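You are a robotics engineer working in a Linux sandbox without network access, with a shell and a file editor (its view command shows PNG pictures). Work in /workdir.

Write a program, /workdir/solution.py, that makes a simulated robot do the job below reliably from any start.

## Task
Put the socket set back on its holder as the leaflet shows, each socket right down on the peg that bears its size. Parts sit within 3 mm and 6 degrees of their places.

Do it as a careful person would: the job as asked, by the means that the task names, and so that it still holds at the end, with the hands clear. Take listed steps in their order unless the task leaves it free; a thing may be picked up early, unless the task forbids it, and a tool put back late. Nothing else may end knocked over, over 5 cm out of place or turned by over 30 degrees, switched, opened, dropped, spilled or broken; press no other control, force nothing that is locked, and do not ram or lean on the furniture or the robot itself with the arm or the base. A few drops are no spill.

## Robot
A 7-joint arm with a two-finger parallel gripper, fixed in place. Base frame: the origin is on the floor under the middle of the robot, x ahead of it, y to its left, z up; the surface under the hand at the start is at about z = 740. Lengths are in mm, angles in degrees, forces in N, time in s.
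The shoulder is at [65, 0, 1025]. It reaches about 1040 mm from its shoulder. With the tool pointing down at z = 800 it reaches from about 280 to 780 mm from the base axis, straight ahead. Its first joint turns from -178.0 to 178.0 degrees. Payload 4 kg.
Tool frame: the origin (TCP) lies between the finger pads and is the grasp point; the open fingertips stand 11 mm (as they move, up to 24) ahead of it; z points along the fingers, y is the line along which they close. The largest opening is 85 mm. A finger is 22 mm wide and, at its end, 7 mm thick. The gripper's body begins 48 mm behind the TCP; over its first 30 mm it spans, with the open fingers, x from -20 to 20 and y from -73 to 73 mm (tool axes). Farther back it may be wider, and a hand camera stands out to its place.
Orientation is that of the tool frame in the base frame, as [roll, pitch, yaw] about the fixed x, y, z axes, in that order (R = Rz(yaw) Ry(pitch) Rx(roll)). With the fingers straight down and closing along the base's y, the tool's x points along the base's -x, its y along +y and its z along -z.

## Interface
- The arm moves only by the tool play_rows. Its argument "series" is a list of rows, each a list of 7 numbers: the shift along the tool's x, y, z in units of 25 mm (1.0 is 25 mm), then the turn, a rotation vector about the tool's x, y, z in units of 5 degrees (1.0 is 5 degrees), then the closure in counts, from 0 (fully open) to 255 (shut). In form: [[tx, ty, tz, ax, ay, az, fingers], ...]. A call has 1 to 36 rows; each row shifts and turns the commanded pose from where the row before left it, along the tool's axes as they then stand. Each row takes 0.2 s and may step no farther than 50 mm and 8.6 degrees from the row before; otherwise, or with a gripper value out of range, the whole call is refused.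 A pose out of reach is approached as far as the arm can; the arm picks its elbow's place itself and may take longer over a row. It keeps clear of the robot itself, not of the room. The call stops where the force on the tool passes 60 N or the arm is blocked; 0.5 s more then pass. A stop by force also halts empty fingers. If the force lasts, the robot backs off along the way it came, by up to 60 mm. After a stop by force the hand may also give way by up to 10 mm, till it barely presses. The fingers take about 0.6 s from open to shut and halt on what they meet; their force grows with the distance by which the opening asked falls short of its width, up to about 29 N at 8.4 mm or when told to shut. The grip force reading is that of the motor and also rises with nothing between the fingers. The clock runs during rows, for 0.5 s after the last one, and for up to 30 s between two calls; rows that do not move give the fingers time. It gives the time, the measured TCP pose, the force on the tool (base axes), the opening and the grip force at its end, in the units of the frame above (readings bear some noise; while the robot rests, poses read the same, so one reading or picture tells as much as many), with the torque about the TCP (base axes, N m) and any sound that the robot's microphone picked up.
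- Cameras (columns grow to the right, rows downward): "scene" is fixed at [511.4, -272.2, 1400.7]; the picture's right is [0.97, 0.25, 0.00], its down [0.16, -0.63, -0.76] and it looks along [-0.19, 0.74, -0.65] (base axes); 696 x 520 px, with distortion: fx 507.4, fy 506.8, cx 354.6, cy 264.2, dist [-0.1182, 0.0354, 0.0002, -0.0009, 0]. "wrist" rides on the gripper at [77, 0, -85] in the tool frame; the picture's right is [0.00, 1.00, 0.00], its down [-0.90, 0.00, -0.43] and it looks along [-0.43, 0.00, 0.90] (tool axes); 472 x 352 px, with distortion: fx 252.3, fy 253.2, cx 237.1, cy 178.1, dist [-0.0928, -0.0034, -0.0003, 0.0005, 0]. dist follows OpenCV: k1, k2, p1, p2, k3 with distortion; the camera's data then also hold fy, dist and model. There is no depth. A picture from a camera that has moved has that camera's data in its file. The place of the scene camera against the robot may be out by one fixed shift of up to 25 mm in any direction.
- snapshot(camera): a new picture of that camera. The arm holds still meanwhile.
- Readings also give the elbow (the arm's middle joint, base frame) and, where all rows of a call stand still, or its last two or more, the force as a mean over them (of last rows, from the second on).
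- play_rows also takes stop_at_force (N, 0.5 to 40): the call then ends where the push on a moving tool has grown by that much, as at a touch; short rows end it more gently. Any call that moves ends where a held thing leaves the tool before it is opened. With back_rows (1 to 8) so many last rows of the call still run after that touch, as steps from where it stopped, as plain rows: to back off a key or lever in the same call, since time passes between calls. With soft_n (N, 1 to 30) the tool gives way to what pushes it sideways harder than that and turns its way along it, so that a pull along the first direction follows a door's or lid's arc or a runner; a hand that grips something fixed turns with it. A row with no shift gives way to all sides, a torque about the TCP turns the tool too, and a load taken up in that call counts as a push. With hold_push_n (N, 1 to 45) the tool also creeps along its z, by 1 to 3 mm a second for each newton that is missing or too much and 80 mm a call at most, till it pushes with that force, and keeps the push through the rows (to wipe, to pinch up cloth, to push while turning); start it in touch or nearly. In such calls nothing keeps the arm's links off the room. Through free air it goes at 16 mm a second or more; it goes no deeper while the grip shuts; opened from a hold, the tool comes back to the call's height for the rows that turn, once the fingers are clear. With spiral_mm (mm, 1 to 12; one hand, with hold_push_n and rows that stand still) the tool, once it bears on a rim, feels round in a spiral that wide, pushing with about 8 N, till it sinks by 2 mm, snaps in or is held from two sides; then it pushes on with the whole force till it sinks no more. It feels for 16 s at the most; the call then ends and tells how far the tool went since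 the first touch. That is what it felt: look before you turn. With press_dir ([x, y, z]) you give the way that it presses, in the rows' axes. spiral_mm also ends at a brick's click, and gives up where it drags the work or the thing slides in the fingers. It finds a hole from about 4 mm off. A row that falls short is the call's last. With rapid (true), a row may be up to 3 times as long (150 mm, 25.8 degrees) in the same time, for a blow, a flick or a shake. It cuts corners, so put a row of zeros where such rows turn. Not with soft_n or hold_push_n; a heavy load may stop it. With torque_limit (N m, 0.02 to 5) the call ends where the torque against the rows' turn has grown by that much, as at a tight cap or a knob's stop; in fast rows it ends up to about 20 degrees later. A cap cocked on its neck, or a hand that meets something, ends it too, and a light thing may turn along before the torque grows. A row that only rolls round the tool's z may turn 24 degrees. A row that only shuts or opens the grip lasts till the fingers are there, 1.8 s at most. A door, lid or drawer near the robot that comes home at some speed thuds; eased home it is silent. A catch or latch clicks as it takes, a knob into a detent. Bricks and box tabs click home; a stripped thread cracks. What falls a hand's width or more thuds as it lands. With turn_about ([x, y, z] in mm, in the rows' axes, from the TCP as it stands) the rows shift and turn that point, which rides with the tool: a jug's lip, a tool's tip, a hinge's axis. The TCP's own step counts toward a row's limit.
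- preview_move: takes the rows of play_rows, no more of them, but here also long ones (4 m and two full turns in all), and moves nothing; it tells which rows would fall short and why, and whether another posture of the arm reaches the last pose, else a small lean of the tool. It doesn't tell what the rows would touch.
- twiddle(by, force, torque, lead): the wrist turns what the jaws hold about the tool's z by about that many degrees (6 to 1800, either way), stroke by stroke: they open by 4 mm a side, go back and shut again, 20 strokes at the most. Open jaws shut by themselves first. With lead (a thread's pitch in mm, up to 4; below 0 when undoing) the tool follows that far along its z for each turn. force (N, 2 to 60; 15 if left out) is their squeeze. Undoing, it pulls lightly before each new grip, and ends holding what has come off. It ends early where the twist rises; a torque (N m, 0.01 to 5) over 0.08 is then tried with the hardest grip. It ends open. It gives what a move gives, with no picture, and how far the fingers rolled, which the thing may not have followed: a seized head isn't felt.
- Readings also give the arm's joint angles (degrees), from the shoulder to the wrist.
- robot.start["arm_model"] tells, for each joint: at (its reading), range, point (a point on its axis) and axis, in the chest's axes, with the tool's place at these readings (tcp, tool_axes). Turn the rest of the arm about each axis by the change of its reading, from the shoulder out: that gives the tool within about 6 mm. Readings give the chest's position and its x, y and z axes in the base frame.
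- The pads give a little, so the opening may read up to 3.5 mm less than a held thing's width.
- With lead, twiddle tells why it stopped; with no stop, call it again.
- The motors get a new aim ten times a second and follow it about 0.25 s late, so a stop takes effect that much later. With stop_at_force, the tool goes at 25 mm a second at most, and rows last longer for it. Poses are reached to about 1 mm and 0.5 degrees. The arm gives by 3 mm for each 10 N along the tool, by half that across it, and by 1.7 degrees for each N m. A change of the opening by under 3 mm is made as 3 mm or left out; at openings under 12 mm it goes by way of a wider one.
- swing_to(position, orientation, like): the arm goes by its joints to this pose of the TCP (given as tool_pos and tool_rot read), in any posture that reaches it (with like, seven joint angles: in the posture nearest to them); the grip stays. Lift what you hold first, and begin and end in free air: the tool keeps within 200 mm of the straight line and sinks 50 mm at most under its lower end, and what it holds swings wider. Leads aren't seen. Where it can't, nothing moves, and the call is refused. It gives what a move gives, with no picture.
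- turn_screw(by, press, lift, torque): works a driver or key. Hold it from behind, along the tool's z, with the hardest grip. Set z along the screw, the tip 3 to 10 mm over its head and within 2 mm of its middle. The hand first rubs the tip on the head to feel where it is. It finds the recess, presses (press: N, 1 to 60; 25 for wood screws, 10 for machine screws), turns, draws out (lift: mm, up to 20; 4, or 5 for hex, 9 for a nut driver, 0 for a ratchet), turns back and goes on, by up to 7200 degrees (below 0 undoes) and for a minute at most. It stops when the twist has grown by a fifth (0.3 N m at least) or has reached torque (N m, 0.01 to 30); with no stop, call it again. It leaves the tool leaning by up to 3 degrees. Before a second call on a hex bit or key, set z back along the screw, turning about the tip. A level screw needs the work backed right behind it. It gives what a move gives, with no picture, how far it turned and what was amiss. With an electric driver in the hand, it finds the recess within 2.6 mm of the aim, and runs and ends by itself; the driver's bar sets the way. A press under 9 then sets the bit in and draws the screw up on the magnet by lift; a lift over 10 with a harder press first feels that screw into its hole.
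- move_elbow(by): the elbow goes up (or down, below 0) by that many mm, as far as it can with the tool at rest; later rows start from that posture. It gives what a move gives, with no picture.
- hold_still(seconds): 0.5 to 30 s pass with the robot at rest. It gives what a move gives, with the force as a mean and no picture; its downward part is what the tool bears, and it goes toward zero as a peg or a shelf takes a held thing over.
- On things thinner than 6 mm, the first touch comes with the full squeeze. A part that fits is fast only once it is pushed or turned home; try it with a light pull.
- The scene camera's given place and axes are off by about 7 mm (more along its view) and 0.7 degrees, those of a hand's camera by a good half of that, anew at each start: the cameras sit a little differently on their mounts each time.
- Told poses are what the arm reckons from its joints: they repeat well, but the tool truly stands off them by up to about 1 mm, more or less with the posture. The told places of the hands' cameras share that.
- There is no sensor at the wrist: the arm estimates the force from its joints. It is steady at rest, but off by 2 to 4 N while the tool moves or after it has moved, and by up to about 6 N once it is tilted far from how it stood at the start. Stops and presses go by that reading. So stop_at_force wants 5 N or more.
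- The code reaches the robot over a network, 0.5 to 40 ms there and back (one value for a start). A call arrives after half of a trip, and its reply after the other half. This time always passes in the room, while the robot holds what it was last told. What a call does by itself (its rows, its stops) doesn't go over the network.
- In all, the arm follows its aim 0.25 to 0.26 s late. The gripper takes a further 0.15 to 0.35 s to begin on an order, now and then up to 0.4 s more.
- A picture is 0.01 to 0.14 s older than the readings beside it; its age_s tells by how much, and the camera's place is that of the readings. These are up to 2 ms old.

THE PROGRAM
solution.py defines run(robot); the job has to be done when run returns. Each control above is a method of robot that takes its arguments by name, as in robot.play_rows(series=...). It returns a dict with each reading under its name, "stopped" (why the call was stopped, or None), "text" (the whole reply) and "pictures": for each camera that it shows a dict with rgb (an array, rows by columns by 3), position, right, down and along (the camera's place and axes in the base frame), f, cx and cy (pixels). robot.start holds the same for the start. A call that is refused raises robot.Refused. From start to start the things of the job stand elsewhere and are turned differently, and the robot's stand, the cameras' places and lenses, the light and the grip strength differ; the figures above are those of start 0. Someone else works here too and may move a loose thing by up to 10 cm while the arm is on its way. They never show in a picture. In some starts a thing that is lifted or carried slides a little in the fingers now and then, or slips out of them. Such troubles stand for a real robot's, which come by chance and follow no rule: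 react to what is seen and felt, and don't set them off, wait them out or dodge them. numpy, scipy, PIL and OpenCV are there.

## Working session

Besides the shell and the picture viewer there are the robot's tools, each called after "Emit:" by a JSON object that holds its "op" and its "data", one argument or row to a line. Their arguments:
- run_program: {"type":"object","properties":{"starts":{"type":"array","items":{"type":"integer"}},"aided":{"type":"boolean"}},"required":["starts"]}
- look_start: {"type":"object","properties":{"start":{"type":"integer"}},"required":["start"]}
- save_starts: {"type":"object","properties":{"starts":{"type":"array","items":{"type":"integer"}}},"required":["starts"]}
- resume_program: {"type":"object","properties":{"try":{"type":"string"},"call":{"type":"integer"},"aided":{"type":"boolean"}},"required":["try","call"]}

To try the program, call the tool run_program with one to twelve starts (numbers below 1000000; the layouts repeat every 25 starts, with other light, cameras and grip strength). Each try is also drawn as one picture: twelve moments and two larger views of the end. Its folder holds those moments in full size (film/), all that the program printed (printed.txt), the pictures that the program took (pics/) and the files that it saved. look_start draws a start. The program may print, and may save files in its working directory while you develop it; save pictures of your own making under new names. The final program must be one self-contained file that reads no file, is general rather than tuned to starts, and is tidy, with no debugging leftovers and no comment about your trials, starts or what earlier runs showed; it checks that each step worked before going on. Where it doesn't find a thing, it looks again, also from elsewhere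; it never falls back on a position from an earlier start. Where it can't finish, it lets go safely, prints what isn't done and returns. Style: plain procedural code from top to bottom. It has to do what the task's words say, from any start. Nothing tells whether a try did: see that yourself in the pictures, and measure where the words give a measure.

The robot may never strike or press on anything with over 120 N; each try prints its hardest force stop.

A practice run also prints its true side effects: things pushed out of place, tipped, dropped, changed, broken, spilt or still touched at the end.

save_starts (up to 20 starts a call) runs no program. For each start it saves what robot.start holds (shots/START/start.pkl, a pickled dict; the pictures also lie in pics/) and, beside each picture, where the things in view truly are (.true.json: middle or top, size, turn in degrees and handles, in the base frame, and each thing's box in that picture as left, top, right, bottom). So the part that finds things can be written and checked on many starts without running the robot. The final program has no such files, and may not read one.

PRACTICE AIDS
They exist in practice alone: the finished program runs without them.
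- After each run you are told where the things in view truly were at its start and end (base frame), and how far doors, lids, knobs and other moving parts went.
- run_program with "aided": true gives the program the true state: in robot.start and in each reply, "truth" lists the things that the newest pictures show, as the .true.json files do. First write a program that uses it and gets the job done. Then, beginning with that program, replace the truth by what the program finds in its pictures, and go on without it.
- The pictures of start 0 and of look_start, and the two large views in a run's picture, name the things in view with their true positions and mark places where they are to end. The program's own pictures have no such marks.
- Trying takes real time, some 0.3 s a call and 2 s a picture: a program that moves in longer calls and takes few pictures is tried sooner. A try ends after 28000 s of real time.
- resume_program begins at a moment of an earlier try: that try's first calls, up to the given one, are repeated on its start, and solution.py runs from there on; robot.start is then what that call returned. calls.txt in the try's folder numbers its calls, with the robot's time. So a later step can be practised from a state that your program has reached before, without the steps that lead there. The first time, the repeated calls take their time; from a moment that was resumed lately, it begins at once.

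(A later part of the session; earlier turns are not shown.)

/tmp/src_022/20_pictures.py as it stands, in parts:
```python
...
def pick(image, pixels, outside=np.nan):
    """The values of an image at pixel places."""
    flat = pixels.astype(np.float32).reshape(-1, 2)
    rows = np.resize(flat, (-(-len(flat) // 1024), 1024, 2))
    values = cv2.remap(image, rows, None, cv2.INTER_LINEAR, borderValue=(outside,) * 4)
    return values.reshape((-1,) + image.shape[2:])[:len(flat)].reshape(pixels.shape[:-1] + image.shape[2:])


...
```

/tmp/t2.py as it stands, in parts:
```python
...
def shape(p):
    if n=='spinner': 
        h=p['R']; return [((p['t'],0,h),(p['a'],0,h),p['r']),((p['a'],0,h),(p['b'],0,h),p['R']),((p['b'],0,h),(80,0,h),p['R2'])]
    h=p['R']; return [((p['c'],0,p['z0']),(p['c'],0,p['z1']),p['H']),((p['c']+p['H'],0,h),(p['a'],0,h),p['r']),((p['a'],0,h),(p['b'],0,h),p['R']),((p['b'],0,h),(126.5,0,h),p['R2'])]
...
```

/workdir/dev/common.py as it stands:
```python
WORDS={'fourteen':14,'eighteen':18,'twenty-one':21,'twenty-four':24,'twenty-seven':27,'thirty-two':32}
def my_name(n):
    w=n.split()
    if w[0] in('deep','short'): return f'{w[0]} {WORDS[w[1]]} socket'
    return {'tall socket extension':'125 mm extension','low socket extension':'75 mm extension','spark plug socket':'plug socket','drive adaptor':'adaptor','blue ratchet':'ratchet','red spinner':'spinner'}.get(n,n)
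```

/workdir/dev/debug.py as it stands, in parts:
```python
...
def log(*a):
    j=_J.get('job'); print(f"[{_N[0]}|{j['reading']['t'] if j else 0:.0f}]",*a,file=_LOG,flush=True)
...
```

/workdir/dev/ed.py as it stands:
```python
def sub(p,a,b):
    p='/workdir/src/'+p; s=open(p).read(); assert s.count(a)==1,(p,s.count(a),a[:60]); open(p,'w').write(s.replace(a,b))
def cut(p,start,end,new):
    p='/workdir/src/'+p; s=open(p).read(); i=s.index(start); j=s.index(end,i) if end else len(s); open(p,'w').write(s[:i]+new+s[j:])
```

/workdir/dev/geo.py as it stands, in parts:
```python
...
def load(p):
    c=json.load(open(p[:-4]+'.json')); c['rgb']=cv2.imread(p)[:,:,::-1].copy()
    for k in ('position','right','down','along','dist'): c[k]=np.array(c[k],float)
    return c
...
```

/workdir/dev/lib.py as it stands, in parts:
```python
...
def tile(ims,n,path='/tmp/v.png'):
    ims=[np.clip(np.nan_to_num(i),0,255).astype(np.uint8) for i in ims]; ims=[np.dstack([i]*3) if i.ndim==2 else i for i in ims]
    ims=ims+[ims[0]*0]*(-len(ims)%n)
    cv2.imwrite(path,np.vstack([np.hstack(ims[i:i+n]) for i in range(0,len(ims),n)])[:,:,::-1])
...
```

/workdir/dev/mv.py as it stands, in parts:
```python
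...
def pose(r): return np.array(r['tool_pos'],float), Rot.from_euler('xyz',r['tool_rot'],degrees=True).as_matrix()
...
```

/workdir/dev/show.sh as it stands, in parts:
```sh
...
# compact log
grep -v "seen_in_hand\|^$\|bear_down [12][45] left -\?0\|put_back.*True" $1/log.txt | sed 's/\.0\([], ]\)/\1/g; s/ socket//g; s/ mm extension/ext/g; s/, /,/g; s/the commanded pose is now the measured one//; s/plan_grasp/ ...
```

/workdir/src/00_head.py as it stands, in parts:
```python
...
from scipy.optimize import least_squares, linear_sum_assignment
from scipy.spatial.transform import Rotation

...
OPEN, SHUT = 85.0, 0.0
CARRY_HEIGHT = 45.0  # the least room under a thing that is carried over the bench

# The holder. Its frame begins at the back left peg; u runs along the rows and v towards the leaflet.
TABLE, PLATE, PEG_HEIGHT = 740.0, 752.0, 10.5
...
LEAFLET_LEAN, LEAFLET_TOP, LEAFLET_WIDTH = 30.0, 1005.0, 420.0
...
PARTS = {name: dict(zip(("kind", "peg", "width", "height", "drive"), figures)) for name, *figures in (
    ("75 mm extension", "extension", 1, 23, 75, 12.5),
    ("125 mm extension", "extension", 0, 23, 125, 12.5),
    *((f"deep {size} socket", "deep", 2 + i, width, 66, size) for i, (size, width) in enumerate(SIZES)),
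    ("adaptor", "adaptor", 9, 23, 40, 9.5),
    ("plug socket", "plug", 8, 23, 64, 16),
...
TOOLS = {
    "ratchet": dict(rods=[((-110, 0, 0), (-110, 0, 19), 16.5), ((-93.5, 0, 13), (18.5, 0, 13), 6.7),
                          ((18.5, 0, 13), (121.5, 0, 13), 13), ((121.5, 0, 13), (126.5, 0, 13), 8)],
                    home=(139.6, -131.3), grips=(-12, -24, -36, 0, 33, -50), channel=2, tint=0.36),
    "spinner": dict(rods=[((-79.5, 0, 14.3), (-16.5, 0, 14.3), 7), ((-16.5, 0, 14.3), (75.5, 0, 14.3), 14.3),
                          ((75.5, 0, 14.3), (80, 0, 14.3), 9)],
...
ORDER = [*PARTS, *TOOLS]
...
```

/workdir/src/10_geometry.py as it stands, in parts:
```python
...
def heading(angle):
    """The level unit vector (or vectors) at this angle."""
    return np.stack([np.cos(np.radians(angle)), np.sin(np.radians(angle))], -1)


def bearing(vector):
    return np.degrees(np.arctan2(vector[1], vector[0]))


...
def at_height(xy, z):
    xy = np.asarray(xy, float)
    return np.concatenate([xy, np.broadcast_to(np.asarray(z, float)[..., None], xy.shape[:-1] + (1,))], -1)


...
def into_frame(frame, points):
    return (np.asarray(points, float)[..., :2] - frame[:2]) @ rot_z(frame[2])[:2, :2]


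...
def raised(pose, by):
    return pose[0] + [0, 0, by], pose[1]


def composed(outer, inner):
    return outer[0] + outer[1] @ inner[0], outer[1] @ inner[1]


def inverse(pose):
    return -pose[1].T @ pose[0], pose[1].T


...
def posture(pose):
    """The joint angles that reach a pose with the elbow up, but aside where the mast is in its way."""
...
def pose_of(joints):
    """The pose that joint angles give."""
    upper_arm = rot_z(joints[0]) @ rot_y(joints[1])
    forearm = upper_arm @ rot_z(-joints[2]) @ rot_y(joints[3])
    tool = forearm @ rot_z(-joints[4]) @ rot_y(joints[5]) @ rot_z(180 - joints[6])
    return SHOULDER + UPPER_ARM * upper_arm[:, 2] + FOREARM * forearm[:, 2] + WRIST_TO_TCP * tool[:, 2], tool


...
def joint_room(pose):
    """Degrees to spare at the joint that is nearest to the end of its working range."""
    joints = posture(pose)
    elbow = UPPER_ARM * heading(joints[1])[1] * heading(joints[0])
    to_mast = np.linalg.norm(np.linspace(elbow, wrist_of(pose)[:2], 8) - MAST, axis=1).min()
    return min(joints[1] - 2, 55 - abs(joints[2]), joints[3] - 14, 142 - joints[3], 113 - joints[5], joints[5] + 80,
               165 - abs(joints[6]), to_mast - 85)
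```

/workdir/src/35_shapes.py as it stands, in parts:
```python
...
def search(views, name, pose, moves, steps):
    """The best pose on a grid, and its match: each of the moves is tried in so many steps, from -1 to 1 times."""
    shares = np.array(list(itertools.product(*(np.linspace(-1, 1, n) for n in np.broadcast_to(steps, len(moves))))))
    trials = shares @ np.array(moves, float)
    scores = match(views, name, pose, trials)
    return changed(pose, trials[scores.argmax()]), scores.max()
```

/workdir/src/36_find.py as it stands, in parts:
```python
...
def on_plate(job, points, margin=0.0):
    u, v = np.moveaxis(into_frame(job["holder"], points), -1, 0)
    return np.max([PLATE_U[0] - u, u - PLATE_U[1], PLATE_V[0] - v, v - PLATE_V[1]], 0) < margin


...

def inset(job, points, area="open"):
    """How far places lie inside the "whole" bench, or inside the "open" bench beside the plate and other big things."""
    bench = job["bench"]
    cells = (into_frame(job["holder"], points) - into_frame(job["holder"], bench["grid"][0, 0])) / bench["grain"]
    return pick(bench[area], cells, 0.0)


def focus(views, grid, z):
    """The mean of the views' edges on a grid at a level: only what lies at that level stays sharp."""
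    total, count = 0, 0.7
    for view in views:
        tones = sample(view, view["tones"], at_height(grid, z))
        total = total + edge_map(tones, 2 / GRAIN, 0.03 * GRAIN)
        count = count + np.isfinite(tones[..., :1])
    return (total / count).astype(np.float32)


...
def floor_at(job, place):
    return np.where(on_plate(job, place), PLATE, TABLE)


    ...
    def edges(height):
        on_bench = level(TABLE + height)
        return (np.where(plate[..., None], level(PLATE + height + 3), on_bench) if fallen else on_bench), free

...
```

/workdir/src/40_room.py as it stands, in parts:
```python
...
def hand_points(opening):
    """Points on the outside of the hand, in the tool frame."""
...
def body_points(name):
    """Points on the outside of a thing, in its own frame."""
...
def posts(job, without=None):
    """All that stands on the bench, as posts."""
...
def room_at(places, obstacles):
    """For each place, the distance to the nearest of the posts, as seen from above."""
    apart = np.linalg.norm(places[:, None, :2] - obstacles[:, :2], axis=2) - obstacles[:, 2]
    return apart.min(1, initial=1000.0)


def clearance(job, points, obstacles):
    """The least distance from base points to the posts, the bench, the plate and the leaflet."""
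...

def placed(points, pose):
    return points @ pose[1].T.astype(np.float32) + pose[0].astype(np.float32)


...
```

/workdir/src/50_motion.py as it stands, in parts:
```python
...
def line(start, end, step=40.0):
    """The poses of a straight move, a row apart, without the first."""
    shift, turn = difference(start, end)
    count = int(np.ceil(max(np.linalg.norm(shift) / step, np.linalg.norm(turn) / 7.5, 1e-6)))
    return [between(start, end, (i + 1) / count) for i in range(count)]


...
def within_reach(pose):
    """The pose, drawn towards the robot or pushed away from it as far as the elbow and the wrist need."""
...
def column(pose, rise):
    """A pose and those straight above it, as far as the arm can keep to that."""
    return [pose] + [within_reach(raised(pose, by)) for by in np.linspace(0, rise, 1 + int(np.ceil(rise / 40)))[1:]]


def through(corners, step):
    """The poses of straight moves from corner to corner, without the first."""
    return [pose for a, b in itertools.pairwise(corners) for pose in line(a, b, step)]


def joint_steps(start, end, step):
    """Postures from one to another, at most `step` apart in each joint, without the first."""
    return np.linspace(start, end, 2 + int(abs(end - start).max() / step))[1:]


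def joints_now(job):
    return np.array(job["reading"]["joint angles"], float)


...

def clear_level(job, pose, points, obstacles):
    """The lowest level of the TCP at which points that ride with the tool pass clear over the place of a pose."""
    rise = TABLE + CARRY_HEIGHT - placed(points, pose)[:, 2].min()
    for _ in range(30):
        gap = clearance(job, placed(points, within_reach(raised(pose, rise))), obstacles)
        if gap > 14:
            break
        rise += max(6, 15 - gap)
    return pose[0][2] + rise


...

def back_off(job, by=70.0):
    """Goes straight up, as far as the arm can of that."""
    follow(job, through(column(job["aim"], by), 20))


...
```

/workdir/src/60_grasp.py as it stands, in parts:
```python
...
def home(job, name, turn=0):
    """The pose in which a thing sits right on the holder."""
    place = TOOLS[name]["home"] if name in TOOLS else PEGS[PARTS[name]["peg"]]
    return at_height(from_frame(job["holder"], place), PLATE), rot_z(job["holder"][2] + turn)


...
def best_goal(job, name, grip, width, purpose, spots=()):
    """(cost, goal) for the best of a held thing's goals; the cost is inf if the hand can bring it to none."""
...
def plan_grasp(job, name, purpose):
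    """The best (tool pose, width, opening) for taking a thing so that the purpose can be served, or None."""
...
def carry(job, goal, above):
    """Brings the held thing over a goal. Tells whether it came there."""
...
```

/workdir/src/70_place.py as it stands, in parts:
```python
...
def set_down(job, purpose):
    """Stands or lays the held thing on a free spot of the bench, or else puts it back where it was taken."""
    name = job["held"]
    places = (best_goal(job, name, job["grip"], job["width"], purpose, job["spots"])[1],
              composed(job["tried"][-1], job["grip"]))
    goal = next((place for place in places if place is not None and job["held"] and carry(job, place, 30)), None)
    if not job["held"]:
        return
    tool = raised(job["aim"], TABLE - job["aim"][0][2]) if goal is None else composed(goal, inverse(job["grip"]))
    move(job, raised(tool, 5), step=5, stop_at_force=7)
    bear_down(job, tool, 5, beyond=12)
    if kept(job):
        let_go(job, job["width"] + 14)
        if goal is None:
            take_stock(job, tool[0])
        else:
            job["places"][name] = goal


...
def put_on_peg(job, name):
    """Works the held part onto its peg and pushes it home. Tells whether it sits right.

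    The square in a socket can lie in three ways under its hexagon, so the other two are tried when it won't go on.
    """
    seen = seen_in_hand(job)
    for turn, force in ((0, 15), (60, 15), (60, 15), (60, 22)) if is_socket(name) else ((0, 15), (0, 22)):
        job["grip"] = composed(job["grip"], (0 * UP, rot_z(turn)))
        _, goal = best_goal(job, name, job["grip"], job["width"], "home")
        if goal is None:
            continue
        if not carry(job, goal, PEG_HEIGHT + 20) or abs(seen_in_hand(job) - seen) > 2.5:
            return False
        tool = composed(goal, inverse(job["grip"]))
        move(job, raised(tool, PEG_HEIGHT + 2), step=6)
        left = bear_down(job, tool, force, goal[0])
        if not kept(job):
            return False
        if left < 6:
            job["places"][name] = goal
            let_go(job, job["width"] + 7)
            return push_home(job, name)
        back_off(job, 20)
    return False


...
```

Emit:
{"op": "run_program", "data": {
  "starts": [0,2,4,11,13,3,9,10],
  "aided": true
}}

```text
start 0: the program ran to its end; ended at 521 s after 290 calls; force stops 0; side effects: set deep on the floor; picture: runs/027_start0/film.png
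truly, at the start (base frame, mm): deep fourteen socket middle [645.0, 275.0, 773.0], turned -45.0 degrees; short fourteen socket middle [543.0, 344.0, 759.0], turned 42.0 degrees; deep eighteen socket middle [99.0, 502.0, 773.0], turned -107.0 degrees; short eighteen socket middle [549.0, 237.0, 759.0], turned 78.0 degrees; deep twenty-one socket middle [602.0, 441.0, 773.0], turned -127.0 degrees; short twenty-one socket middle [428.0, 215.0, 759.0], turned -10.0 degrees; deep twenty-four socket middle [66.0, 555.0, 773.0], turned 64.0 degrees; short twenty-four socket middle [247.0, 645.0, 759.0], turned 38.0 degrees; deep twenty-seven socket middle [187.0, 610.0, 773.0], turned 78.0 degrees; short twenty-seven socket middle [579.0, 123.0, 759.0], turned -61.0 degrees; deep thirty-two socket middle [466.0, 81.0, 773.0], turned 135.0 degrees; short thirty-two socket middle [18.0, 504.0, 759.0], turned 126.0 degrees; tall socket extension middle [144.0, 572.0, 803.0], turned -67.0 degrees; low socket extension middle [358.0, 170.0, 778.0], turned 16.0 degrees; spark plug socket middle [93.0, 700.0, 772.0], turned -151.0 degrees; drive adaptor middle [330.0, 698.0, 760.0], turned 13.0 degrees
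truly, at the end (base frame, mm): deep fourteen socket middle [617.0, 234.0, 751.0], turned 128.0 degrees; short fourteen socket middle [621.0, 463.0, 751.0], turned 66.0 degrees; deep eighteen socket middle [132.0, 536.0, 753.0], turned 9.0 degrees; short eighteen socket middle [508.0, 268.0, 753.0], turned -15.0 degrees; deep twenty-one socket middle [565.0, 460.0, 773.0], turned -91.0 degrees; short twenty-one socket middle [397.0, 184.0, 759.0], turned -3.0 degrees; deep twenty-four socket middle [187.0, 647.0, 757.0], turned 110.0 degrees; short twenty-four socket middle [246.0, 609.0, 757.0], turned 147.0 degrees; deep twenty-seven socket middle [-394.0, 265.0, 19.0], turned 108.0 degrees; short twenty-seven socket middle [531.0, 130.0, 759.0], turned -45.0 degrees; deep thirty-two socket middle [466.0, 92.0, 773.0], turned 132.0 degrees; short thirty-two socket middle [20.0, 483.0, 759.0], turned 126.0 degrees; tall socket extension middle [256.0, 517.0, 767.0], turned -45.0 degrees; low socket extension middle [351.0, 246.0, 757.0], turned 176.0 degrees; spark plug socket middle [92.0, 622.0, 752.0], turned -10.0 degrees; drive adaptor middle [330.0, 698.0, 760.0], turned 13.0 degrees

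start 2: the program ran to its end; ended at 479 s after 256 calls; force stops 0; side effects: none; picture: runs/027_start2/film.png
truly, at the start (base frame, mm): deep fourteen socket middle [607.0, 351.0, 773.0], turned 137.0 degrees; short fourteen socket middle [698.0, 443.0, 759.0], turned -125.0 degrees; deep eighteen socket middle [44.0, 550.0, 773.0], turned 157.0 degrees; short eighteen socket middle [456.0, 318.0, 759.0], turned 118.0 degrees; deep twenty-one socket middle [576.0, 409.0, 773.0], turned -180.0 degrees; short twenty-one socket middle [488.0, 263.0, 759.0], turned -16.0 degrees; deep twenty-four socket middle [61.0, 694.0, 773.0], turned -134.0 degrees; short twenty-four socket middle [297.0, 801.0, 759.0], turned 111.0 degrees; deep twenty-seven socket middle [161.0, 642.0, 773.0], turned -42.0 degrees; short twenty-seven socket middle [412.0, 211.0, 759.0], turned -12.0 degrees; deep thirty-two socket middle [463.0, 146.0, 773.0], turned -86.0 degrees; short thirty-two socket middle [-24.0, 627.0, 759.0], turned -19.0 degrees; tall socket extension middle [113.0, 514.0, 803.0], turned -85.0 degrees; low socket extension middle [224.0, 240.0, 778.0], turned 165.0 degrees; spark plug socket middle [283.0, 678.0, 772.0], turned 59.0 degrees; drive adaptor middle [-22.0, 538.0, 760.0], turned 47.0 degrees
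truly, at the end (base frame, mm): deep fourteen socket middle [539.0, 385.0, 751.0], turned -2.0 degrees; short fourteen socket middle [698.0, 443.0, 759.0], turned -125.0 degrees; deep eighteen socket middle [134.0, 549.0, 760.0], turned 173.0 degrees; short eighteen socket middle [434.0, 411.0, 765.0], turned 160.0 degrees; deep twenty-one socket middle [597.0, 441.0, 755.0], turned -61.0 degrees; short twenty-one socket middle [525.0, 277.0, 755.0], turned 128.0 degrees; deep twenty-four socket middle [157.0, 615.0, 757.0], turned 1.0 degrees; short twenty-four socket middle [297.0, 801.0, 759.0], turned 111.0 degrees; deep twenty-seven socket middle [189.0, 658.0, 773.0], turned -42.0 degrees; short twenty-seven socket middle [412.0, 211.0, 759.0], turned -12.0 degrees; deep thirty-two socket middle [440.0, 178.0, 762.0], turned -35.0 degrees; short thirty-two socket middle [41.0, 620.0, 762.0], turned -82.0 degrees; tall socket extension middle [119.0, 524.0, 803.0], turned -86.0 degrees; low socket extension middle [261.0, 295.0, 766.0], turned 138.0 degrees; spark plug socket middle [277.0, 729.0, 752.0], turned -2.0 degrees; drive adaptor middle [-24.0, 543.0, 752.0], turned -85.0 degrees

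start 4: the program ran to its end; ended at 498 s after 272 calls; force stops 0; side effects: none; picture: runs/027_start4/film.png
truly, at the start (base frame, mm): deep fourteen socket middle [554.0, 198.0, 773.0], turned -170.0 degrees; short fourteen socket middle [750.0, 325.0, 759.0], turned 87.0 degrees; deep eighteen socket middle [184.0, 385.0, 773.0], turned -44.0 degrees; short eighteen socket middle [674.0, 320.0, 759.0], turned -88.0 degrees; deep twenty-one socket middle [624.0, 441.0, 773.0], turned -33.0 degrees; short twenty-one socket middle [439.0, 230.0, 759.0], turned -84.0 degrees; deep twenty-four socket middle [122.0, 589.0, 773.0], turned -41.0 degrees; short twenty-four socket middle [323.0, 667.0, 759.0], turned -156.0 degrees; deep twenty-seven socket middle [290.0, 584.0, 773.0], turned -104.0 degrees; short twenty-seven socket middle [599.0, 274.0, 759.0], turned -141.0 degrees; deep thirty-two socket middle [514.0, 75.0, 773.0], turned -115.0 degrees; short thirty-two socket middle [155.0, 491.0, 759.0], turned -102.0 degrees; tall socket extension middle [223.0, 513.0, 803.0], turned -86.0 degrees; low socket extension middle [468.0, 169.0, 778.0], turned 44.0 degrees; spark plug socket middle [246.0, 676.0, 772.0], turned 33.0 degrees; drive adaptor middle [425.0, 616.0, 760.0], turned 57.0 degrees
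truly, at the end (base frame, mm): deep fourteen socket middle [483.0, 260.0, 763.0], turned 49.0 degrees; short fourteen socket middle [750.0, 325.0, 759.0], turned 87.0 degrees; deep eighteen socket middle [244.0, 340.0, 753.0], turned 80.0 degrees; short eighteen socket middle [674.0, 395.0, 753.0], turned -126.0 degrees; deep twenty-one socket middle [594.0, 466.0, 773.0], turned -33.0 degrees; short twenty-one socket middle [439.0, 230.0, 759.0], turned -84.0 degrees; deep twenty-four socket middle [205.0, 503.0, 757.0], turned 29.0 degrees; short twenty-four socket middle [330.0, 638.0, 757.0], turned -134.0 degrees; deep twenty-seven socket middle [240.0, 570.0, 759.0], turned 59.0 degrees; short twenty-seven socket middle [664.0, 345.0, 759.0], turned 54.0 degrees; deep thirty-two socket middle [446.0, 78.0, 762.0], turned -74.0 degrees; short thirty-two socket middle [169.0, 486.0, 759.0], turned -101.0 degrees; tall socket extension middle [297.0, 523.0, 815.0], turned -93.0 degrees; low socket extension middle [470.0, 215.0, 778.0], turned 43.0 degrees; spark plug socket middle [319.0, 713.0, 752.0], turned -148.0 degrees; drive adaptor middle [399.0, 679.0, 752.0], turned -104.0 degrees

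start 11: the program ran to its end; ended at 428 s after 241 calls; force stops 0; side effects: none; picture: runs/027_start11/film.png
truly, at the start (base frame, mm): deep fourteen socket middle [633.0, 186.0, 773.0], turned -68.0 degrees; short fourteen socket middle [731.0, 315.0, 759.0], turned -55.0 degrees; deep eighteen socket middle [54.0, 565.0, 773.0], turned 155.0 degrees; short eighteen socket middle [515.0, 238.0, 759.0], turned -34.0 degrees; deep twenty-one socket middle [586.0, 231.0, 773.0], turned -122.0 degrees; short twenty-one socket middle [412.0, 225.0, 759.0], turned 95.0 degrees; deep twenty-four socket middle [125.0, 757.0, 773.0], turned -135.0 degrees; short twenty-four socket middle [300.0, 749.0, 759.0], turned -64.0 degrees; deep twenty-seven socket middle [213.0, 617.0, 773.0], turned -83.0 degrees; short twenty-seven socket middle [556.0, 122.0, 759.0], turned 168.0 degrees; deep thirty-two socket middle [466.0, 116.0, 773.0], turned -41.0 degrees; short thirty-two socket middle [15.0, 614.0, 759.0], turned 21.0 degrees; tall socket extension middle [276.0, 649.0, 803.0], turned -86.0 degrees; low socket extension middle [491.0, 192.0, 778.0], turned 115.0 degrees; spark plug socket middle [160.0, 661.0, 772.0], turned 85.0 degrees; drive adaptor middle [384.0, 665.0, 760.0], turned 53.0 degrees
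truly, at the end (base frame, mm): deep fourteen socket middle [659.0, 315.0, 751.0], turned -44.0 degrees; short fourteen socket middle [731.0, 315.0, 759.0], turned -55.0 degrees; deep eighteen socket middle [17.0, 538.0, 753.0], turned 110.0 degrees; short eighteen socket middle [523.0, 230.0, 753.0], turned 32.0 degrees; deep twenty-one socket middle [577.0, 250.0, 773.0], turned -128.0 degrees; short twenty-one socket middle [378.0, 228.0, 755.0], turned 122.0 degrees; deep twenty-four socket middle [125.0, 757.0, 773.0], turned -135.0 degrees; short twenty-four socket middle [300.0, 749.0, 759.0], turned -64.0 degrees; deep twenty-seven socket middle [217.0, 565.0, 759.0], turned -41.0 degrees; short twenty-seven socket middle [557.0, 180.0, 759.0], turned 90.0 degrees; deep thirty-two socket middle [428.0, 149.0, 762.0], turned -98.0 degrees; short thirty-two socket middle [70.0, 573.0, 759.0], turned 24.0 degrees; tall socket extension middle [162.0, 620.0, 750.0], turned 159.0 degrees; low socket extension middle [487.0, 211.0, 778.0], turned 107.0 degrees; spark plug socket middle [227.0, 638.0, 752.0], turned 69.0 degrees; drive adaptor middle [384.0, 665.0, 760.0], turned 53.0 degrees

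start 13: the program ran to its end; ended at 549 s after 293 calls; force stops 0; side effects: none; picture: runs/027_start13/film.png
truly, at the start (base frame, mm): deep fourteen socket middle [409.0, -258.0, 773.0], turned -145.0 degrees; short fourteen socket middle [585.0, -256.0, 759.0], turned -81.0 degrees; deep eighteen socket middle [316.0, 308.0, 773.0], turned -119.0 degrees; short eighteen socket middle [405.0, -116.0, 759.0], turned -119.0 degrees; deep twenty-one socket middle [743.0, -137.0, 773.0], turned 180.0 degrees; short twenty-one socket middle [460.0, -97.0, 759.0], turned -158.0 degrees; deep twenty-four socket middle [485.0, 440.0, 773.0], turned -166.0 degrees; short twenty-four socket middle [593.0, 318.0, 759.0], turned 118.0 degrees; deep twenty-seven socket middle [516.0, 327.0, 773.0], turned -127.0 degrees; short twenty-seven socket middle [327.0, -111.0, 759.0], turned 38.0 degrees; deep thirty-two socket middle [376.0, -199.0, 773.0], turned -4.0 degrees; short thirty-two socket middle [360.0, 386.0, 759.0], turned -64.0 degrees; tall socket extension middle [293.0, 209.0, 803.0], turned -129.0 degrees; low socket extension middle [536.0, -224.0, 778.0], turned -93.0 degrees; spark plug socket middle [450.0, 340.0, 772.0], turned 149.0 degrees; drive adaptor middle [421.0, 499.0, 760.0], turned -20.0 degrees
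truly, at the end (base frame, mm): deep fourteen socket middle [410.0, -196.0, 751.0], turned -177.0 degrees; short fourteen socket middle [612.0, -221.0, 751.0], turned -72.0 degrees; deep eighteen socket middle [351.0, 295.0, 773.0], turned -115.0 degrees; short eighteen socket middle [408.0, -115.0, 753.0], turned 179.0 degrees; deep twenty-one socket middle [740.0, -203.0, 755.0], turned -65.0 degrees; short twenty-one socket middle [449.0, -58.0, 767.0], turned 132.0 degrees; deep twenty-four socket middle [482.0, 357.0, 757.0], turned 157.0 degrees; short twenty-four socket middle [590.0, 343.0, 759.0], turned -117.0 degrees; deep twenty-seven socket middle [468.0, 299.0, 759.0], turned -93.0 degrees; short twenty-seven socket middle [357.0, -148.0, 759.0], turned 16.0 degrees; deep thirty-two socket middle [375.0, -199.0, 773.0], turned -4.0 degrees; short thirty-two socket middle [331.0, 348.0, 759.0], turned -67.0 degrees; tall socket extension middle [418.0, 119.0, 760.0], turned 71.0 degrees; low socket extension middle [605.0, -138.0, 750.0], turned -161.0 degrees; spark plug socket middle [443.0, 273.0, 777.0], turned 178.0 degrees; drive adaptor middle [441.0, 445.0, 752.0], turned -127.0 degrees

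start 3: the program ran to its end; ended at 586 s after 311 calls; force stops 0; side effects: set deep on the floor; picture: runs/027_start3/film.png
truly, at the start (base frame, mm): deep fourteen socket middle [641.0, -240.0, 773.0], turned 9.0 degrees; short fourteen socket middle [541.0, -243.0, 759.0], turned 37.0 degrees; deep eighteen socket middle [473.0, 268.0, 773.0], turned 71.0 degrees; short eighteen socket middle [541.0, -170.0, 759.0], turned 47.0 degrees; deep twenty-one socket middle [609.0, -171.0, 773.0], turned 159.0 degrees; short twenty-one socket middle [442.0, -153.0, 759.0], turned -110.0 degrees; deep twenty-four socket middle [385.0, 388.0, 773.0], turned -51.0 degrees; short twenty-four socket middle [651.0, 227.0, 759.0], turned -32.0 degrees; deep twenty-seven socket middle [581.0, 281.0, 773.0], turned -87.0 degrees; short twenty-seven socket middle [455.0, -236.0, 759.0], turned 147.0 degrees; deep thirty-two socket middle [329.0, -296.0, 773.0], turned 0.0 degrees; short thirty-two socket middle [312.0, 436.0, 759.0], turned 129.0 degrees; tall socket extension middle [319.0, 160.0, 803.0], turned -98.0 degrees; low socket extension middle [340.0, -136.0, 778.0], turned 31.0 degrees; spark plug socket middle [545.0, 364.0, 772.0], turned 102.0 degrees; drive adaptor middle [663.0, 123.0, 760.0], turned 7.0 degrees
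truly, at the end (base frame, mm): deep fourteen socket middle [676.0, -121.0, 751.0], turned -22.0 degrees; short fourteen socket middle [537.0, -159.0, 751.0], turned -5.0 degrees; deep eighteen socket middle [455.0, 289.0, 753.0], turned 36.0 degrees; short eighteen socket middle [609.0, -209.0, 753.0], turned 61.0 degrees; deep twenty-one socket middle [609.0, -155.0, 773.0], turned 158.0 degrees; short twenty-one socket middle [382.0, -183.0, 755.0], turned -155.0 degrees; deep twenty-four socket middle [349.0, 384.0, 757.0], turned 58.0 degrees; short twenty-four socket middle [652.0, 190.0, 759.0], turned -23.0 degrees; deep twenty-seven socket middle [547.0, 285.0, 759.0], turned -149.0 degrees; short twenty-seven socket middle [488.0, -160.0, 759.0], turned 157.0 degrees; short thirty-two socket middle [364.0, 454.0, 762.0], turned 147.0 degrees; tall socket extension middle [378.0, 242.0, 750.0], turned -5.0 degrees; low socket extension middle [352.0, -122.0, 778.0], turned 31.0 degrees; spark plug socket middle [585.0, 358.0, 772.0], turned 97.0 degrees; drive adaptor middle [684.0, 135.0, 751.0], turned -103.0 degrees; blue ratchet middle [374.0, 31.0, 758.0], turned -91.0 degrees

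start 9: the program ran to its end; ended at 446 s after 244 calls; force stops 0; side effects: set bar short on the floor; picture: runs/027_start9/film.png
truly, at the start (base frame, mm): deep fourteen socket middle [371.0, 294.0, 773.0], turned 88.0 degrees; short fourteen socket middle [623.0, 429.0, 759.0], turned -149.0 degrees; deep eighteen socket middle [19.0, 524.0, 773.0], turned 44.0 degrees; short eighteen socket middle [518.0, 417.0, 759.0], turned -12.0 degrees; deep twenty-one socket middle [489.0, 485.0, 773.0], turned -128.0 degrees; short twenty-one socket middle [437.0, 241.0, 759.0], turned -125.0 degrees; deep twenty-four socket middle [25.0, 721.0, 773.0], turned -174.0 degrees; short twenty-four socket middle [283.0, 728.0, 759.0], turned 71.0 degrees; deep twenty-seven socket middle [204.0, 714.0, 773.0], turned -109.0 degrees; short twenty-seven socket middle [515.0, 222.0, 759.0], turned -120.0 degrees; deep thirty-two socket middle [391.0, 160.0, 773.0], turned -74.0 degrees; short thirty-two socket middle [-62.0, 608.0, 759.0], turned -92.0 degrees; tall socket extension middle [98.0, 593.0, 803.0], turned -69.0 degrees; low socket extension middle [402.0, 85.0, 778.0], turned 120.0 degrees; spark plug socket middle [68.0, 660.0, 772.0], turned -158.0 degrees; drive adaptor middle [357.0, 660.0, 760.0], turned 59.0 degrees
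truly, at the end (base frame, mm): deep fourteen socket middle [361.0, 333.0, 785.0], turned 88.0 degrees; short fourteen socket middle [567.0, 478.0, 751.0], turned -154.0 degrees; deep eighteen socket middle [30.0, 473.0, 753.0], turned -11.0 degrees; short eighteen socket middle [502.0, 430.0, 759.0], turned -12.0 degrees; deep twenty-one socket middle [471.0, 510.0, 773.0], turned -146.0 degrees; short twenty-one socket middle [338.0, 166.0, 755.0], turned 34.0 degrees; deep twenty-four socket middle [25.0, 721.0, 773.0], turned -174.0 degrees; short twenty-four socket middle [283.0, 728.0, 759.0], turned 71.0 degrees; deep twenty-seven socket middle [204.0, 715.0, 773.0], turned -109.0 degrees; short twenty-seven socket middle [528.0, 341.0, 759.0], turned 40.0 degrees; deep thirty-two socket middle [261.0, 253.0, 762.0], turned -48.0 degrees; short thirty-two socket middle [-46.0, 602.0, 759.0], turned -92.0 degrees; tall socket extension middle [147.0, 710.0, 750.0], turned 71.0 degrees; spark plug socket middle [155.0, 630.0, 760.0], turned -156.0 degrees; drive adaptor middle [357.0, 660.0, 760.0], turned 59.0 degrees; blue ratchet middle [231.0, 344.0, 758.0], turned -43.0 degrees

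start 10: the program ran to its end; ended at 413 s after 228 calls; force stops 0; side effects: none; picture: runs/027_start10/film.png
truly, at the start (base frame, mm): deep fourteen socket middle [643.0, 254.0, 773.0], turned 171.0 degrees; short fourteen socket middle [710.0, 383.0, 759.0], turned 177.0 degrees; deep eighteen socket middle [217.0, 571.0, 773.0], turned 14.0 degrees; short eighteen socket middle [652.0, 351.0, 759.0], turned -50.0 degrees; deep twenty-one socket middle [619.0, 466.0, 773.0], turned -83.0 degrees; short twenty-one socket middle [437.0, 211.0, 759.0], turned 156.0 degrees; deep twenty-four socket middle [216.0, 676.0, 773.0], turned 31.0 degrees; short twenty-four socket middle [400.0, 687.0, 759.0], turned 115.0 degrees; deep twenty-seven socket middle [296.0, 627.0, 773.0], turned -39.0 degrees; short twenty-seven socket middle [692.0, 209.0, 759.0], turned 27.0 degrees; deep thirty-two socket middle [497.0, 110.0, 773.0], turned -16.0 degrees; short thirty-two socket middle [73.0, 534.0, 759.0], turned -29.0 degrees; tall socket extension middle [178.0, 510.0, 803.0], turned -59.0 degrees; low socket extension middle [418.0, 145.0, 778.0], turned 3.0 degrees; spark plug socket middle [323.0, 717.0, 772.0], turned -48.0 degrees; drive adaptor middle [60.0, 633.0, 760.0], turned -172.0 degrees
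truly, at the end (base frame, mm): deep fourteen socket middle [642.0, 256.0, 773.0], turned 170.0 degrees; short fourteen socket middle [710.0, 383.0, 759.0], turned 177.0 degrees; deep eighteen socket middle [219.0, 570.0, 773.0], turned 14.0 degrees; short eighteen socket middle [621.0, 330.0, 759.0], turned -56.0 degrees; deep twenty-one socket middle [619.0, 466.0, 773.0], turned -83.0 degrees; short twenty-one socket middle [458.0, 392.0, 767.0], turned 27.0 degrees; deep twenty-four socket middle [189.0, 577.0, 757.0], turned -21.0 degrees; short twenty-four socket middle [400.0, 687.0, 759.0], turned 115.0 degrees; deep twenty-seven socket middle [258.0, 569.0, 759.0], turned -38.0 degrees; short twenty-seven socket middle [650.0, 176.0, 759.0], turned 32.0 degrees; deep thirty-two socket middle [511.0, 151.0, 773.0], turned -14.0 degrees; short thirty-two socket middle [104.0, 525.0, 759.0], turned -30.0 degrees; tall socket extension middle [216.0, 521.0, 803.0], turned -66.0 degrees; low socket extension middle [336.0, 221.0, 751.0], turned -104.0 degrees; spark plug socket middle [323.0, 717.0, 772.0], turned -48.0 degrees; drive adaptor middle [160.0, 613.0, 752.0], turned -123.0 degrees
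```

```bash
cd /workdir && cat runs/027_*/log.txt | grep DROP | python -c "
import sys,collections,numpy as np
R=collections.defaultdict(list)
for l in sys.stdin:
    w=l.split(); R[int(w[3]),int(w[4])].append((int(w[6]),float(w[7]),float(w[8]),w[2],int(w[5])))
for k,v in sorted(R.items()):
    d=sorted(x[0] for x in v); print(k,len(v),'stand',sum(x[2]<20 for x in v),'median',np.median(d),'top',d[-8:],[x[3] for x in v if x[0]>150])
"
```

```text
(30, 45) 28 stand 11 median 35.5 top [56, 62, 68, 69, 70, 71, 75, 152] ['deep_32_socket']
(60, 25) 23 stand 14 median 10.0 top [35, 39, 41, 41, 44, 44, 56, 59] []
(60, 45) 28 stand 3 median 61.5 top [79, 83, 92, 101, 115, 127, 696, 1328] ['deep_27_socket', 'deep_32_socket']
(120, 45) 28 stand 2 median 54.5 top [67, 68, 78, 80, 95, 99, 112, 119] []
```

```bash
cd /workdir && cat > /tmp/a.py <<'E'
exec(open('dev/lib.py').read())
J=pickle.load(open('cache/jobs.pkl','rb')); print({s:len(j['clutter']) for s,j in J.items()})
ims=[]
for s in (0,1,2,3,4,5,6,7,8,9,10,11):
    f=glob.glob(f'shots/{s}/pics/*scene.png')[0]; ims.append(cv2.resize(cv2.imread(f)[:,:,::-1],(348,260),interpolation=cv2.INTER_AREA))
tile(ims,4)
E
rm -f /tmp/v.png; python /tmp/a.py
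```

```text
{1: 99, 3: 99, 4: 100, 6: 99, 7: 99, 8: 99, 9: 99, 10: 99, 14: 100, 16: 100, 17: 99, 18: 100}
```

View /tmp/v.png

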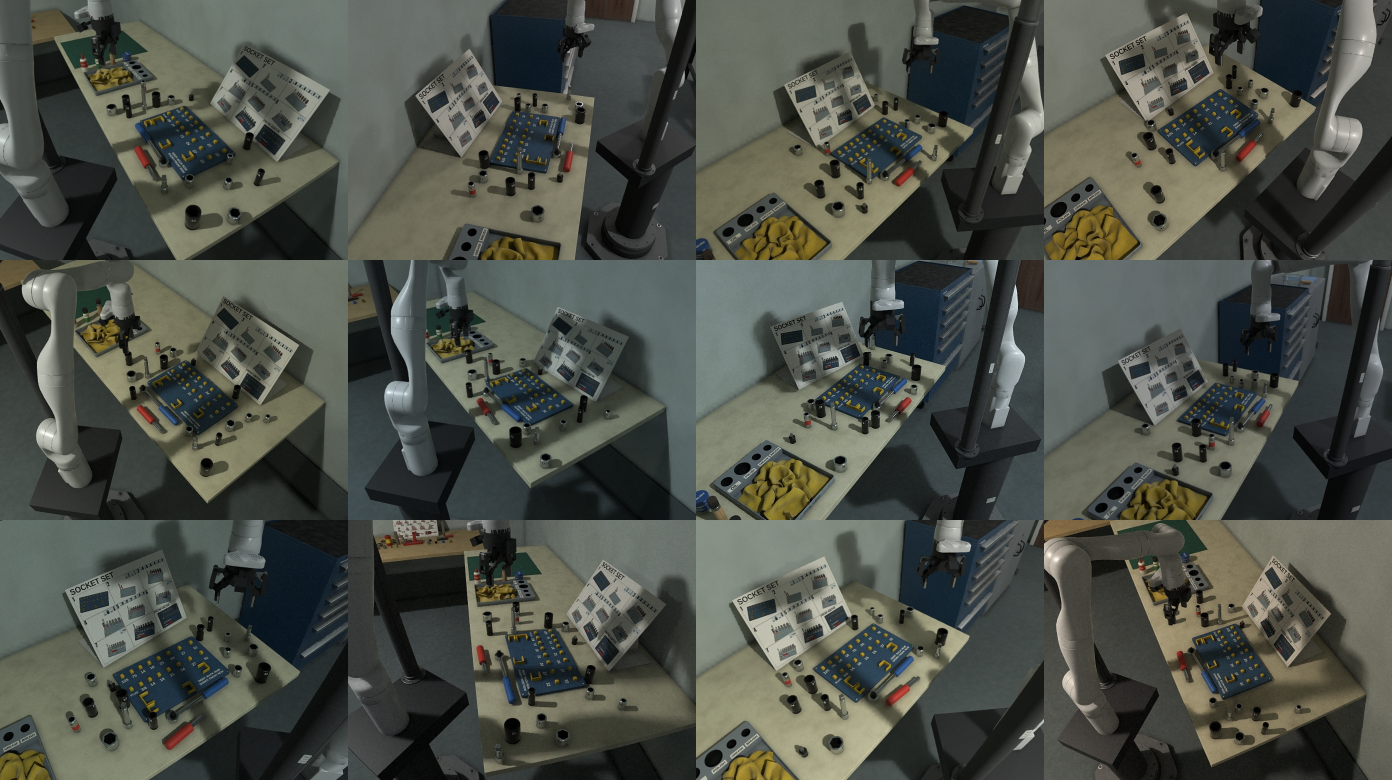

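```bash
cd /workdir && for r in runs/02[246]_*; do python - $r <<'E'
import re,sys
out=[];n=0;name=''
for l in open(sys.argv[1]+'/log.txt'):
    m=re.search(r'measure (.*) \d views',l)
    if m: name=m[1]
    if 'take True' in l: n+=1; seen=False
    m=re.search(r'seen_in_hand (\S+) true-est \[(.*?)\] yaw \S+ tilt (\S+)',l)
    if m:
        z=float(m[2].split(',')[2])
        if abs(z)>1.6 and not seen: out.append(f'{name[:8]}:{z:.0f}(t{m[3]})'); seen=True
print(sys.argv[1][5:],n,*out)
E
done; for r in 026_start13 026_start18; do echo "--- $r"; grep "INJECT\|FIND\|CALL\|FAILED\|NUDGE\|NONE\|put_back.*False\|set_down" runs/$r/log.txt | grep -v "haul HAUL\|deep 27 socket NONE" | sed 's/\.0\([], ]\)/\1/g; s/ socket//g; s/ mm extension/ext/g; s/, /,/g; s/the commanded pose is now the measured one//; s/the force on the tool changed by as much as was asked.*tool got/TOUCH/; s/stopped in row//; s/the held thing left the tool/LEFT/' | grep "NONE\|NUDGE\|False\|TOUCH\|FAILED\|deep 18" | cut -c1-130 | head -30; done; grep "short 21" runs/026_start11/log.txt | tail -n +14 | cut -c1-140 | head -12
```

```text
022_start0 23
022_start1 43
022_start4 18
022_start6 27 75 mm ex:-3(t0) deep 27 :-5(t0) deep 27 :-8(t0)
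022_start7 50 75 mm ex:-23(t1) 75 mm ex:-7(t0) short 32:-3(t0)
022_start8 31 short 14:-2(t0)
024_start1 23
024_start6 19
024_start7 19
024_start8 21
026_start11 32
026_start13 31
026_start18 39
026_start2 22
--- 026_start13
[252|384] INJECT deep 18 at uv [110,-0] z 850
[316|486]   FIND deep 18 [594,129,785] axis 0/90 true ([592,135,790],-90,12)
[394|606] measure deep 18 2 views NONE
[460|716]   FIND deep 18 [544,106,765] axis 82/0 true ([544,106,765],175,90)
[1138|1813] put_back deep 27 False
[1227|1964]   FIND short 14 NONE true ([594,-261,759],-84,0)
[2115|3353] swing SWING FAILED like [88,37,-49,139,49,74,170] q [79,37,-47,137,47,73,152]
[2115|3353] travel TRAVEL FAILED goal [88,47,-50,140,56,75,159] q [79,37,-47,137,47,73,152]
[2117|3355] swing SWING FAILED like [45,35,-31,137,16,63,156] q [56,38,-39,136,29,67,152]
[2117|3355] travel TRAVEL FAILED goal [-24,29,0,138,-46,43,164] q [56,38,-39,136,29,67,152]
[2127|3374] plan_grasp stand NONE
[2602|4135] put_back deep 27 False
[2835|4549] put_back deep 27 False
--- 026_start18
[176|314] plan_grasp stand NONE
[424|716] plan_grasp stand NONE
[782|1251] INJECT deep 18 at uv [-34,-166] z 857
[839|1332]   FIND deep 18 [62,658,753] axis 48/0 true ([63,657,753],139,90)
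[868|1391] plan_grasp stand NONE
[1106|1759] plan_grasp stand NONE
[1517|2356] plan_grasp stand NONE
[1936|2962] swing SWING FAILED like [63,29,9,129,-87,-7,-22] q [63,28,9,129,-88,-7,-21]
[2129|3247] plan_grasp home NONE
[2933|4504] measure short 21 socket 4 views [128.0, 576.0, 755.0] axis 174/0 true-est [-0.7, 0.4, 0.0] yaw 1 tilt 90
[2982|4584] measure short 21 socket 4 views [128.0, 637.0, 759.0] axis 0/90 true-est [-0.7, 1.0, 0.0] yaw -0 tilt 0
[3026|4631] push_home short 21 socket True true-est [-0.3, 0.0, 0.0] yaw 0 tilt 0
[3026|4631] put_back short 21 socket True
```

```bash
cd /workdir && cp -r src /tmp/src_026 && python - <<'E'
exec(open('dev/ed.py').read())
sub('00_head.py','''CARRY_HEIGHT = 45.0  # the least room under a thing that is carried over the bench
''','''CARRY_STEP = 12.0  # how far a carried thing goes in a row
''')
sub('00_head.py','''from scipy.spatial''','''from scipy.sparse import csr_matrix
from scipy.sparse.csgraph import dijkstra
from scipy.spatial''')
cut('36_find.py','def inset(','def focus(','''def read_map(job, image, points):
    """The values at base points of an image that belongs to the bench's grid; 0 outside it."""
    corner, grain = job["bench"]["grid"][0, 0], job["bench"]["grain"]
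    return pick(image, (into_frame(job["holder"], points) - into_frame(job["holder"], corner)) / grain, 0.0)


def inset(job, points, area="open"):
    """How far places lie inside the "whole" bench, or inside the "open" bench beside the plate and other big things."""
    return read_map(job, job["bench"][area], points)


''')
sub('40_room.py','''def placed(points, pose):''','''def headroom(job, margin):
    """A map of the lowest levels that keep a margin from all that is on the bench."""
    grid, (frame, half_width) = job["bench"]["grid"], job["leaflet"]
    u, v = np.moveaxis(into_frame(frame, grid), -1, 0)
    leaflet = np.minimum(TABLE + (v + margin + 12) / np.tan(np.radians(LEAFLET_LEAN)), LEAFLET_TOP + 12 + margin)
    levels = np.maximum(leaflet * (abs(u) < half_width + margin + 8),
                        np.where(on_plate(job, grid, margin), PLATE, TABLE) + margin + 10)
    for x, y, radius, top in posts(job):
        near = (grid[..., 0] - x) ** 2 + (grid[..., 1] - y) ** 2 < (radius + margin) ** 2
        levels[near] = np.maximum(levels[near], top + margin)
    return levels.astype(np.float32)


def placed(points, pose):''')
cut('50_motion.py','def clear_level(','def back_off(','''def cheapest_path(places, hazard):
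    """The rows and columns of the path through a grid of places, from the middle of its first row to the middle of its
    last, that gathers the least hazard."""
    cells = np.arange(hazard.size).reshape(hazard.shape)
    a, b = np.concatenate([np.reshape(pair, (2, -1)) for pair in (
        (cells[:-1], cells[1:]), (cells[:, :-1], cells[:, 1:]),
        (cells[:-1, :-1], cells[1:, 1:]), (cells[:-1, 1:], cells[1:, :-1]))], 1)
    places = places.reshape(-1, 3)
    cost = (np.linalg.norm(places[a] - places[b], axis=1) + 1) * np.maximum(hazard.flat[a], hazard.flat[b])
    first, last = cells[[0, -1], cells.shape[1] // 2]
    _, towards_last = dijkstra(csr_matrix((cost, (a, b)), (cells.size,) * 2), False, last, return_predecessors=True)
    path = [first]
    while path[-1] != last:
        path.append(towards_last[path[-1]])
    return np.unravel_index(path, hazard.shape)


def low_way(job, goal, margin):
    """Poses that take the held thing from above where it is to above a goal, and a posture near each.

    What falls from a height bounces and rolls, so the way keeps low, goes round things rather than over them and
    stays away from the bench's edges.
    """
    start, lowest, obstacles = job["aim"], headroom(job, margin), posts(job)
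    body = placed(body_points(job["held"]), job["grip"])
    points = np.concatenate([hand_points(round(job["width"])), body])
    sweep = [start, *map(pose_of, joint_steps(joints_now(job), posture(goal), 10))]
    postures = np.linspace(joints_now(job), posture(goal), 3 + len(through(sweep, CARRY_STEP)))
    direct = [start, *map(pose_of, postures[1:-1]), goal]
    aside = CARRY_STEP * np.arange(-18, 19)[:, None] * heading(bearing(goal[0] - start[0]) + 90)
    places, hazard = [], []
    for position, rotation in direct:
        row, offsets = position[:2] + aside, points @ rotation.T
        levels = (np.maximum(read_map(job, lowest, row[:, None] + offsets[:, :2]), TABLE) - offsets[:, 2]).max(1)
        places.append(at_height(row, levels))
        drop = levels + (body @ rotation[2]).min() - floor_at(job, row)
        hazard.append(1 + np.clip(drop / 8 - 2.5, 0, None) ** 1.5 + on_plate(job, row)
                      + np.clip(1.5 - room_at(row, obstacles[obstacles[:, 3] > TABLE + 37]) / 50, 0, None)
                      + np.clip(5 - inset(job, row, "whole") / 20, 0, None)
                      + 30 * np.array([joint_room((place, rotation)) < -2 for place in places[-1]]))
    rows, columns = cheapest_path(np.array(places), np.array(hazard))
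    path = np.array(places)[rows, columns]
    path[:, 2] = maximum_filter1d(path[:, 2], 3)
    return [within_reach((place, direct[row][1])) for place, row in zip(path, rows)], postures[rows]


def haul(job, goal):
    """Carries the held thing steadily to a pose of the tool. Tells whether it came there.

    A hand that leans far goes by its joints, since rows would wind up its wrist. That is less exact, and a long tool
    may droop, so both are given a wider margin.
    """
    leaning = max(job["aim"][1][2, 2], goal[1][2, 2]) > -0.93
    way, postures = low_way(job, goal, 18 if leaning or job["held"] in TOOLS else 8)
    up, down = (column(pose, max(0.0, above[0][2] - pose[0][2])) for pose, above in ((job["aim"], way[0]),
                                                                                     (goal, way[-1])))
    if not leaning:
        return follow(job, through(up + way[1:-1] + down[::-1], 1.5 * CARRY_STEP))
    stops = [*map(posture_near, way[2:-2:2], postures[2:-2:2]), posture(down[-1])]
    return (follow(job, through(up, 1.5 * CARRY_STEP)) and all(swing(job, stop) for stop in stops)
            and follow(job, through(down[::-1], 1.5 * CARRY_STEP)))


''')
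sub('70_place.py','carry(job, place, 30)','carry(job, place, 20)')
sub('70_place.py','PEG_HEIGHT + 20)','PEG_HEIGHT + 8)')
sub('70_place.py','''        back_off(job, 20)
    return False''','''        back_off(job, PEG_HEIGHT + 8 - left)
    return False''')
E
cat > /tmp/w.py <<'E'
exec(open('dev/lib.py').read())
J=pickle.load(open('cache/jobs.pkl','rb')); ims=[]
for s in map(int,sys.argv[1:]):
  job=dict(J[s],held=None,tried=[],done=set(),places=dict(J[s]['places'])); out=[]
  im=cv2.cvtColor(np.clip(255-(headroom(job,0.1)-750)*2.5,40,255).astype(np.uint8),cv2.COLOR_GRAY2RGB); im=cv2.resize(im,None,fx=2,fy=2,interpolation=0)
  for n in ORDER:
    p=plan_grasp(job,n,'home')
    if p:
        grip=composed(inverse(p[0]),job['places'].pop(n)); job.update(held=n,grip=grip,width=p[1],aim=p[0],reading={'joint angles':posture(p[0])})
        c,g=best_goal(job,n,grip,p[1],'home'); T=raised(composed(g,inverse(grip)),18.5 if n in PARTS else 30); track=[]
        def follow(job,poses,*a,**k):
            track.extend(through([job['aim'],*poses],3)); job['aim']=poses[-1] if poses else job['aim']; return True
        def swing(job,q):
            track.extend(map(pose_of,joint_steps(joints_now(job),q,1))); job['reading']={'joint angles':q}; job['aim']=pose_of(q); return True
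        t=time.time(); haul(job,T); t=time.time()-t
        obs=posts(job); pts=np.concatenate([hand_points(round(p[1])),placed(body_points(n),grip)])
        low=np.array([placed(body_points(n),composed(w,grip))[:,2].min()-floor_at(job,w[0]) for w in track])
        gap=min(clearance(job,placed(pts,w),obs) for w,l in list(zip(track,low))[8:])
        out.append(f"{n[:8]} {3*len(track)}mm >32:{np.mean(low>32):.2f} max{max(low):.0f} gap{gap:.0f} jr{min(map(joint_room,track)):.0f} {t:.1f}s")
        P=((into_frame(job['holder'],np.array([w[0] for w in track]))-[-460,-420])/1.5).astype(int)
        for a,b,l in zip(P,P[1:],low): cv2.line(im,tuple(a.tolist()),tuple(b.tolist()),(255,0,0) if l>32 else (0,120,255),1)
    job['held']=None; job['places'][n]=home(job,n); job['done'].add(n)
  print(s,' | '.join(out)); ims.append(im[::-1][60:-30,100:-60])
tile(ims,2)
E
rm -f /tmp/v.png; python /tmp/w.py 1 3
```

```text
1 75 mm ex 702mm >32:0.00 max30 gap8 jr30 0.5s | 125 mm e 147mm >32:0.00 max30 gap8 jr29 0.2s | deep 14  546mm >32:0.00 max30 gap8 jr24 0.4s | deep 18  372mm >32:0.00 max30 gap8 jr46 0.3s | deep 21  318mm >32:0.00 max30 gap8 jr34 0.2s | deep 24  501mm >32:0.00 max32 gap8 jr32 0.3s | deep 27  513mm >32:0.00 max30 gap8 jr6 0.3s | deep 32  390mm >32:0.00 max30 gap8 jr13 0.3s | adaptor 336mm >32:0.00 max30 gap7 jr40 0.3s | plug soc 345mm >32:0.00 max30 gap8 jr18 0.2s | short 14 534mm >32:0.00 max30 gap8 jr39 0.3s | short 18 372mm >32:0.00 max30 gap8 jr41 0.3s | short 21 330mm >32:0.00 max30 gap8 jr38 0.2s | short 24 591mm >32:0.00 max31 gap8 jr20 0.3s | short 27 378mm >32:0.00 max30 gap8 jr13 0.3s | short 32 717mm >32:0.02 max34 gap8 jr33 0.4s | ratchet 159mm >32:0.21 max42 gap11 jr27 0.1s | spinner 186mm >32:0.74 max56 gap18 jr26 0.3s
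3 75 mm ex 513mm >32:0.00 max31 gap8 jr11 0.3s | 125 mm e 348mm >32:0.06 max34 gap8 jr13 0.3s | deep 14  537mm >32:0.00 max30 gap8 jr33 0.3s | deep 18  345mm >32:0.00 max30 gap8 jr34 0.3s | deep 21  351mm >32:0.00 max30 gap8 jr40 0.2s | deep 24  588mm >32:0.01 max33 gap7 jr31 0.4s | deep 27  507mm >32:0.00 max30 gap8 jr31 0.3s | deep 32  510mm >32:0.02 max34 gap8 jr16 0.3s | adaptor 555mm >32:0.43 max62 gap6 jr34 0.2s | plug soc 228mm >32:0.00 max30 gap8 jr37 0.2s | short 14 504mm >32:0.00 max30 gap8 jr32 0.3s | short 18 348mm >32:0.00 max30 gap8 jr33 0.3s | short 21 303mm >32:0.00 max30 gap8 jr27 0.2s | short 24 750mm >32:0.22 max69 gap8 jr25 0.3s | short 27 285mm >32:0.00 max30 gap8 jr35 0.2s | short 32 813mm >32:0.01 max33 gap8 jr22 0.5s | ratchet 159mm >32:0.25 max44 gap13 jr11 0.1s | spinner 273mm >32:0.40 max44 gap19 jr1 0.3s
```

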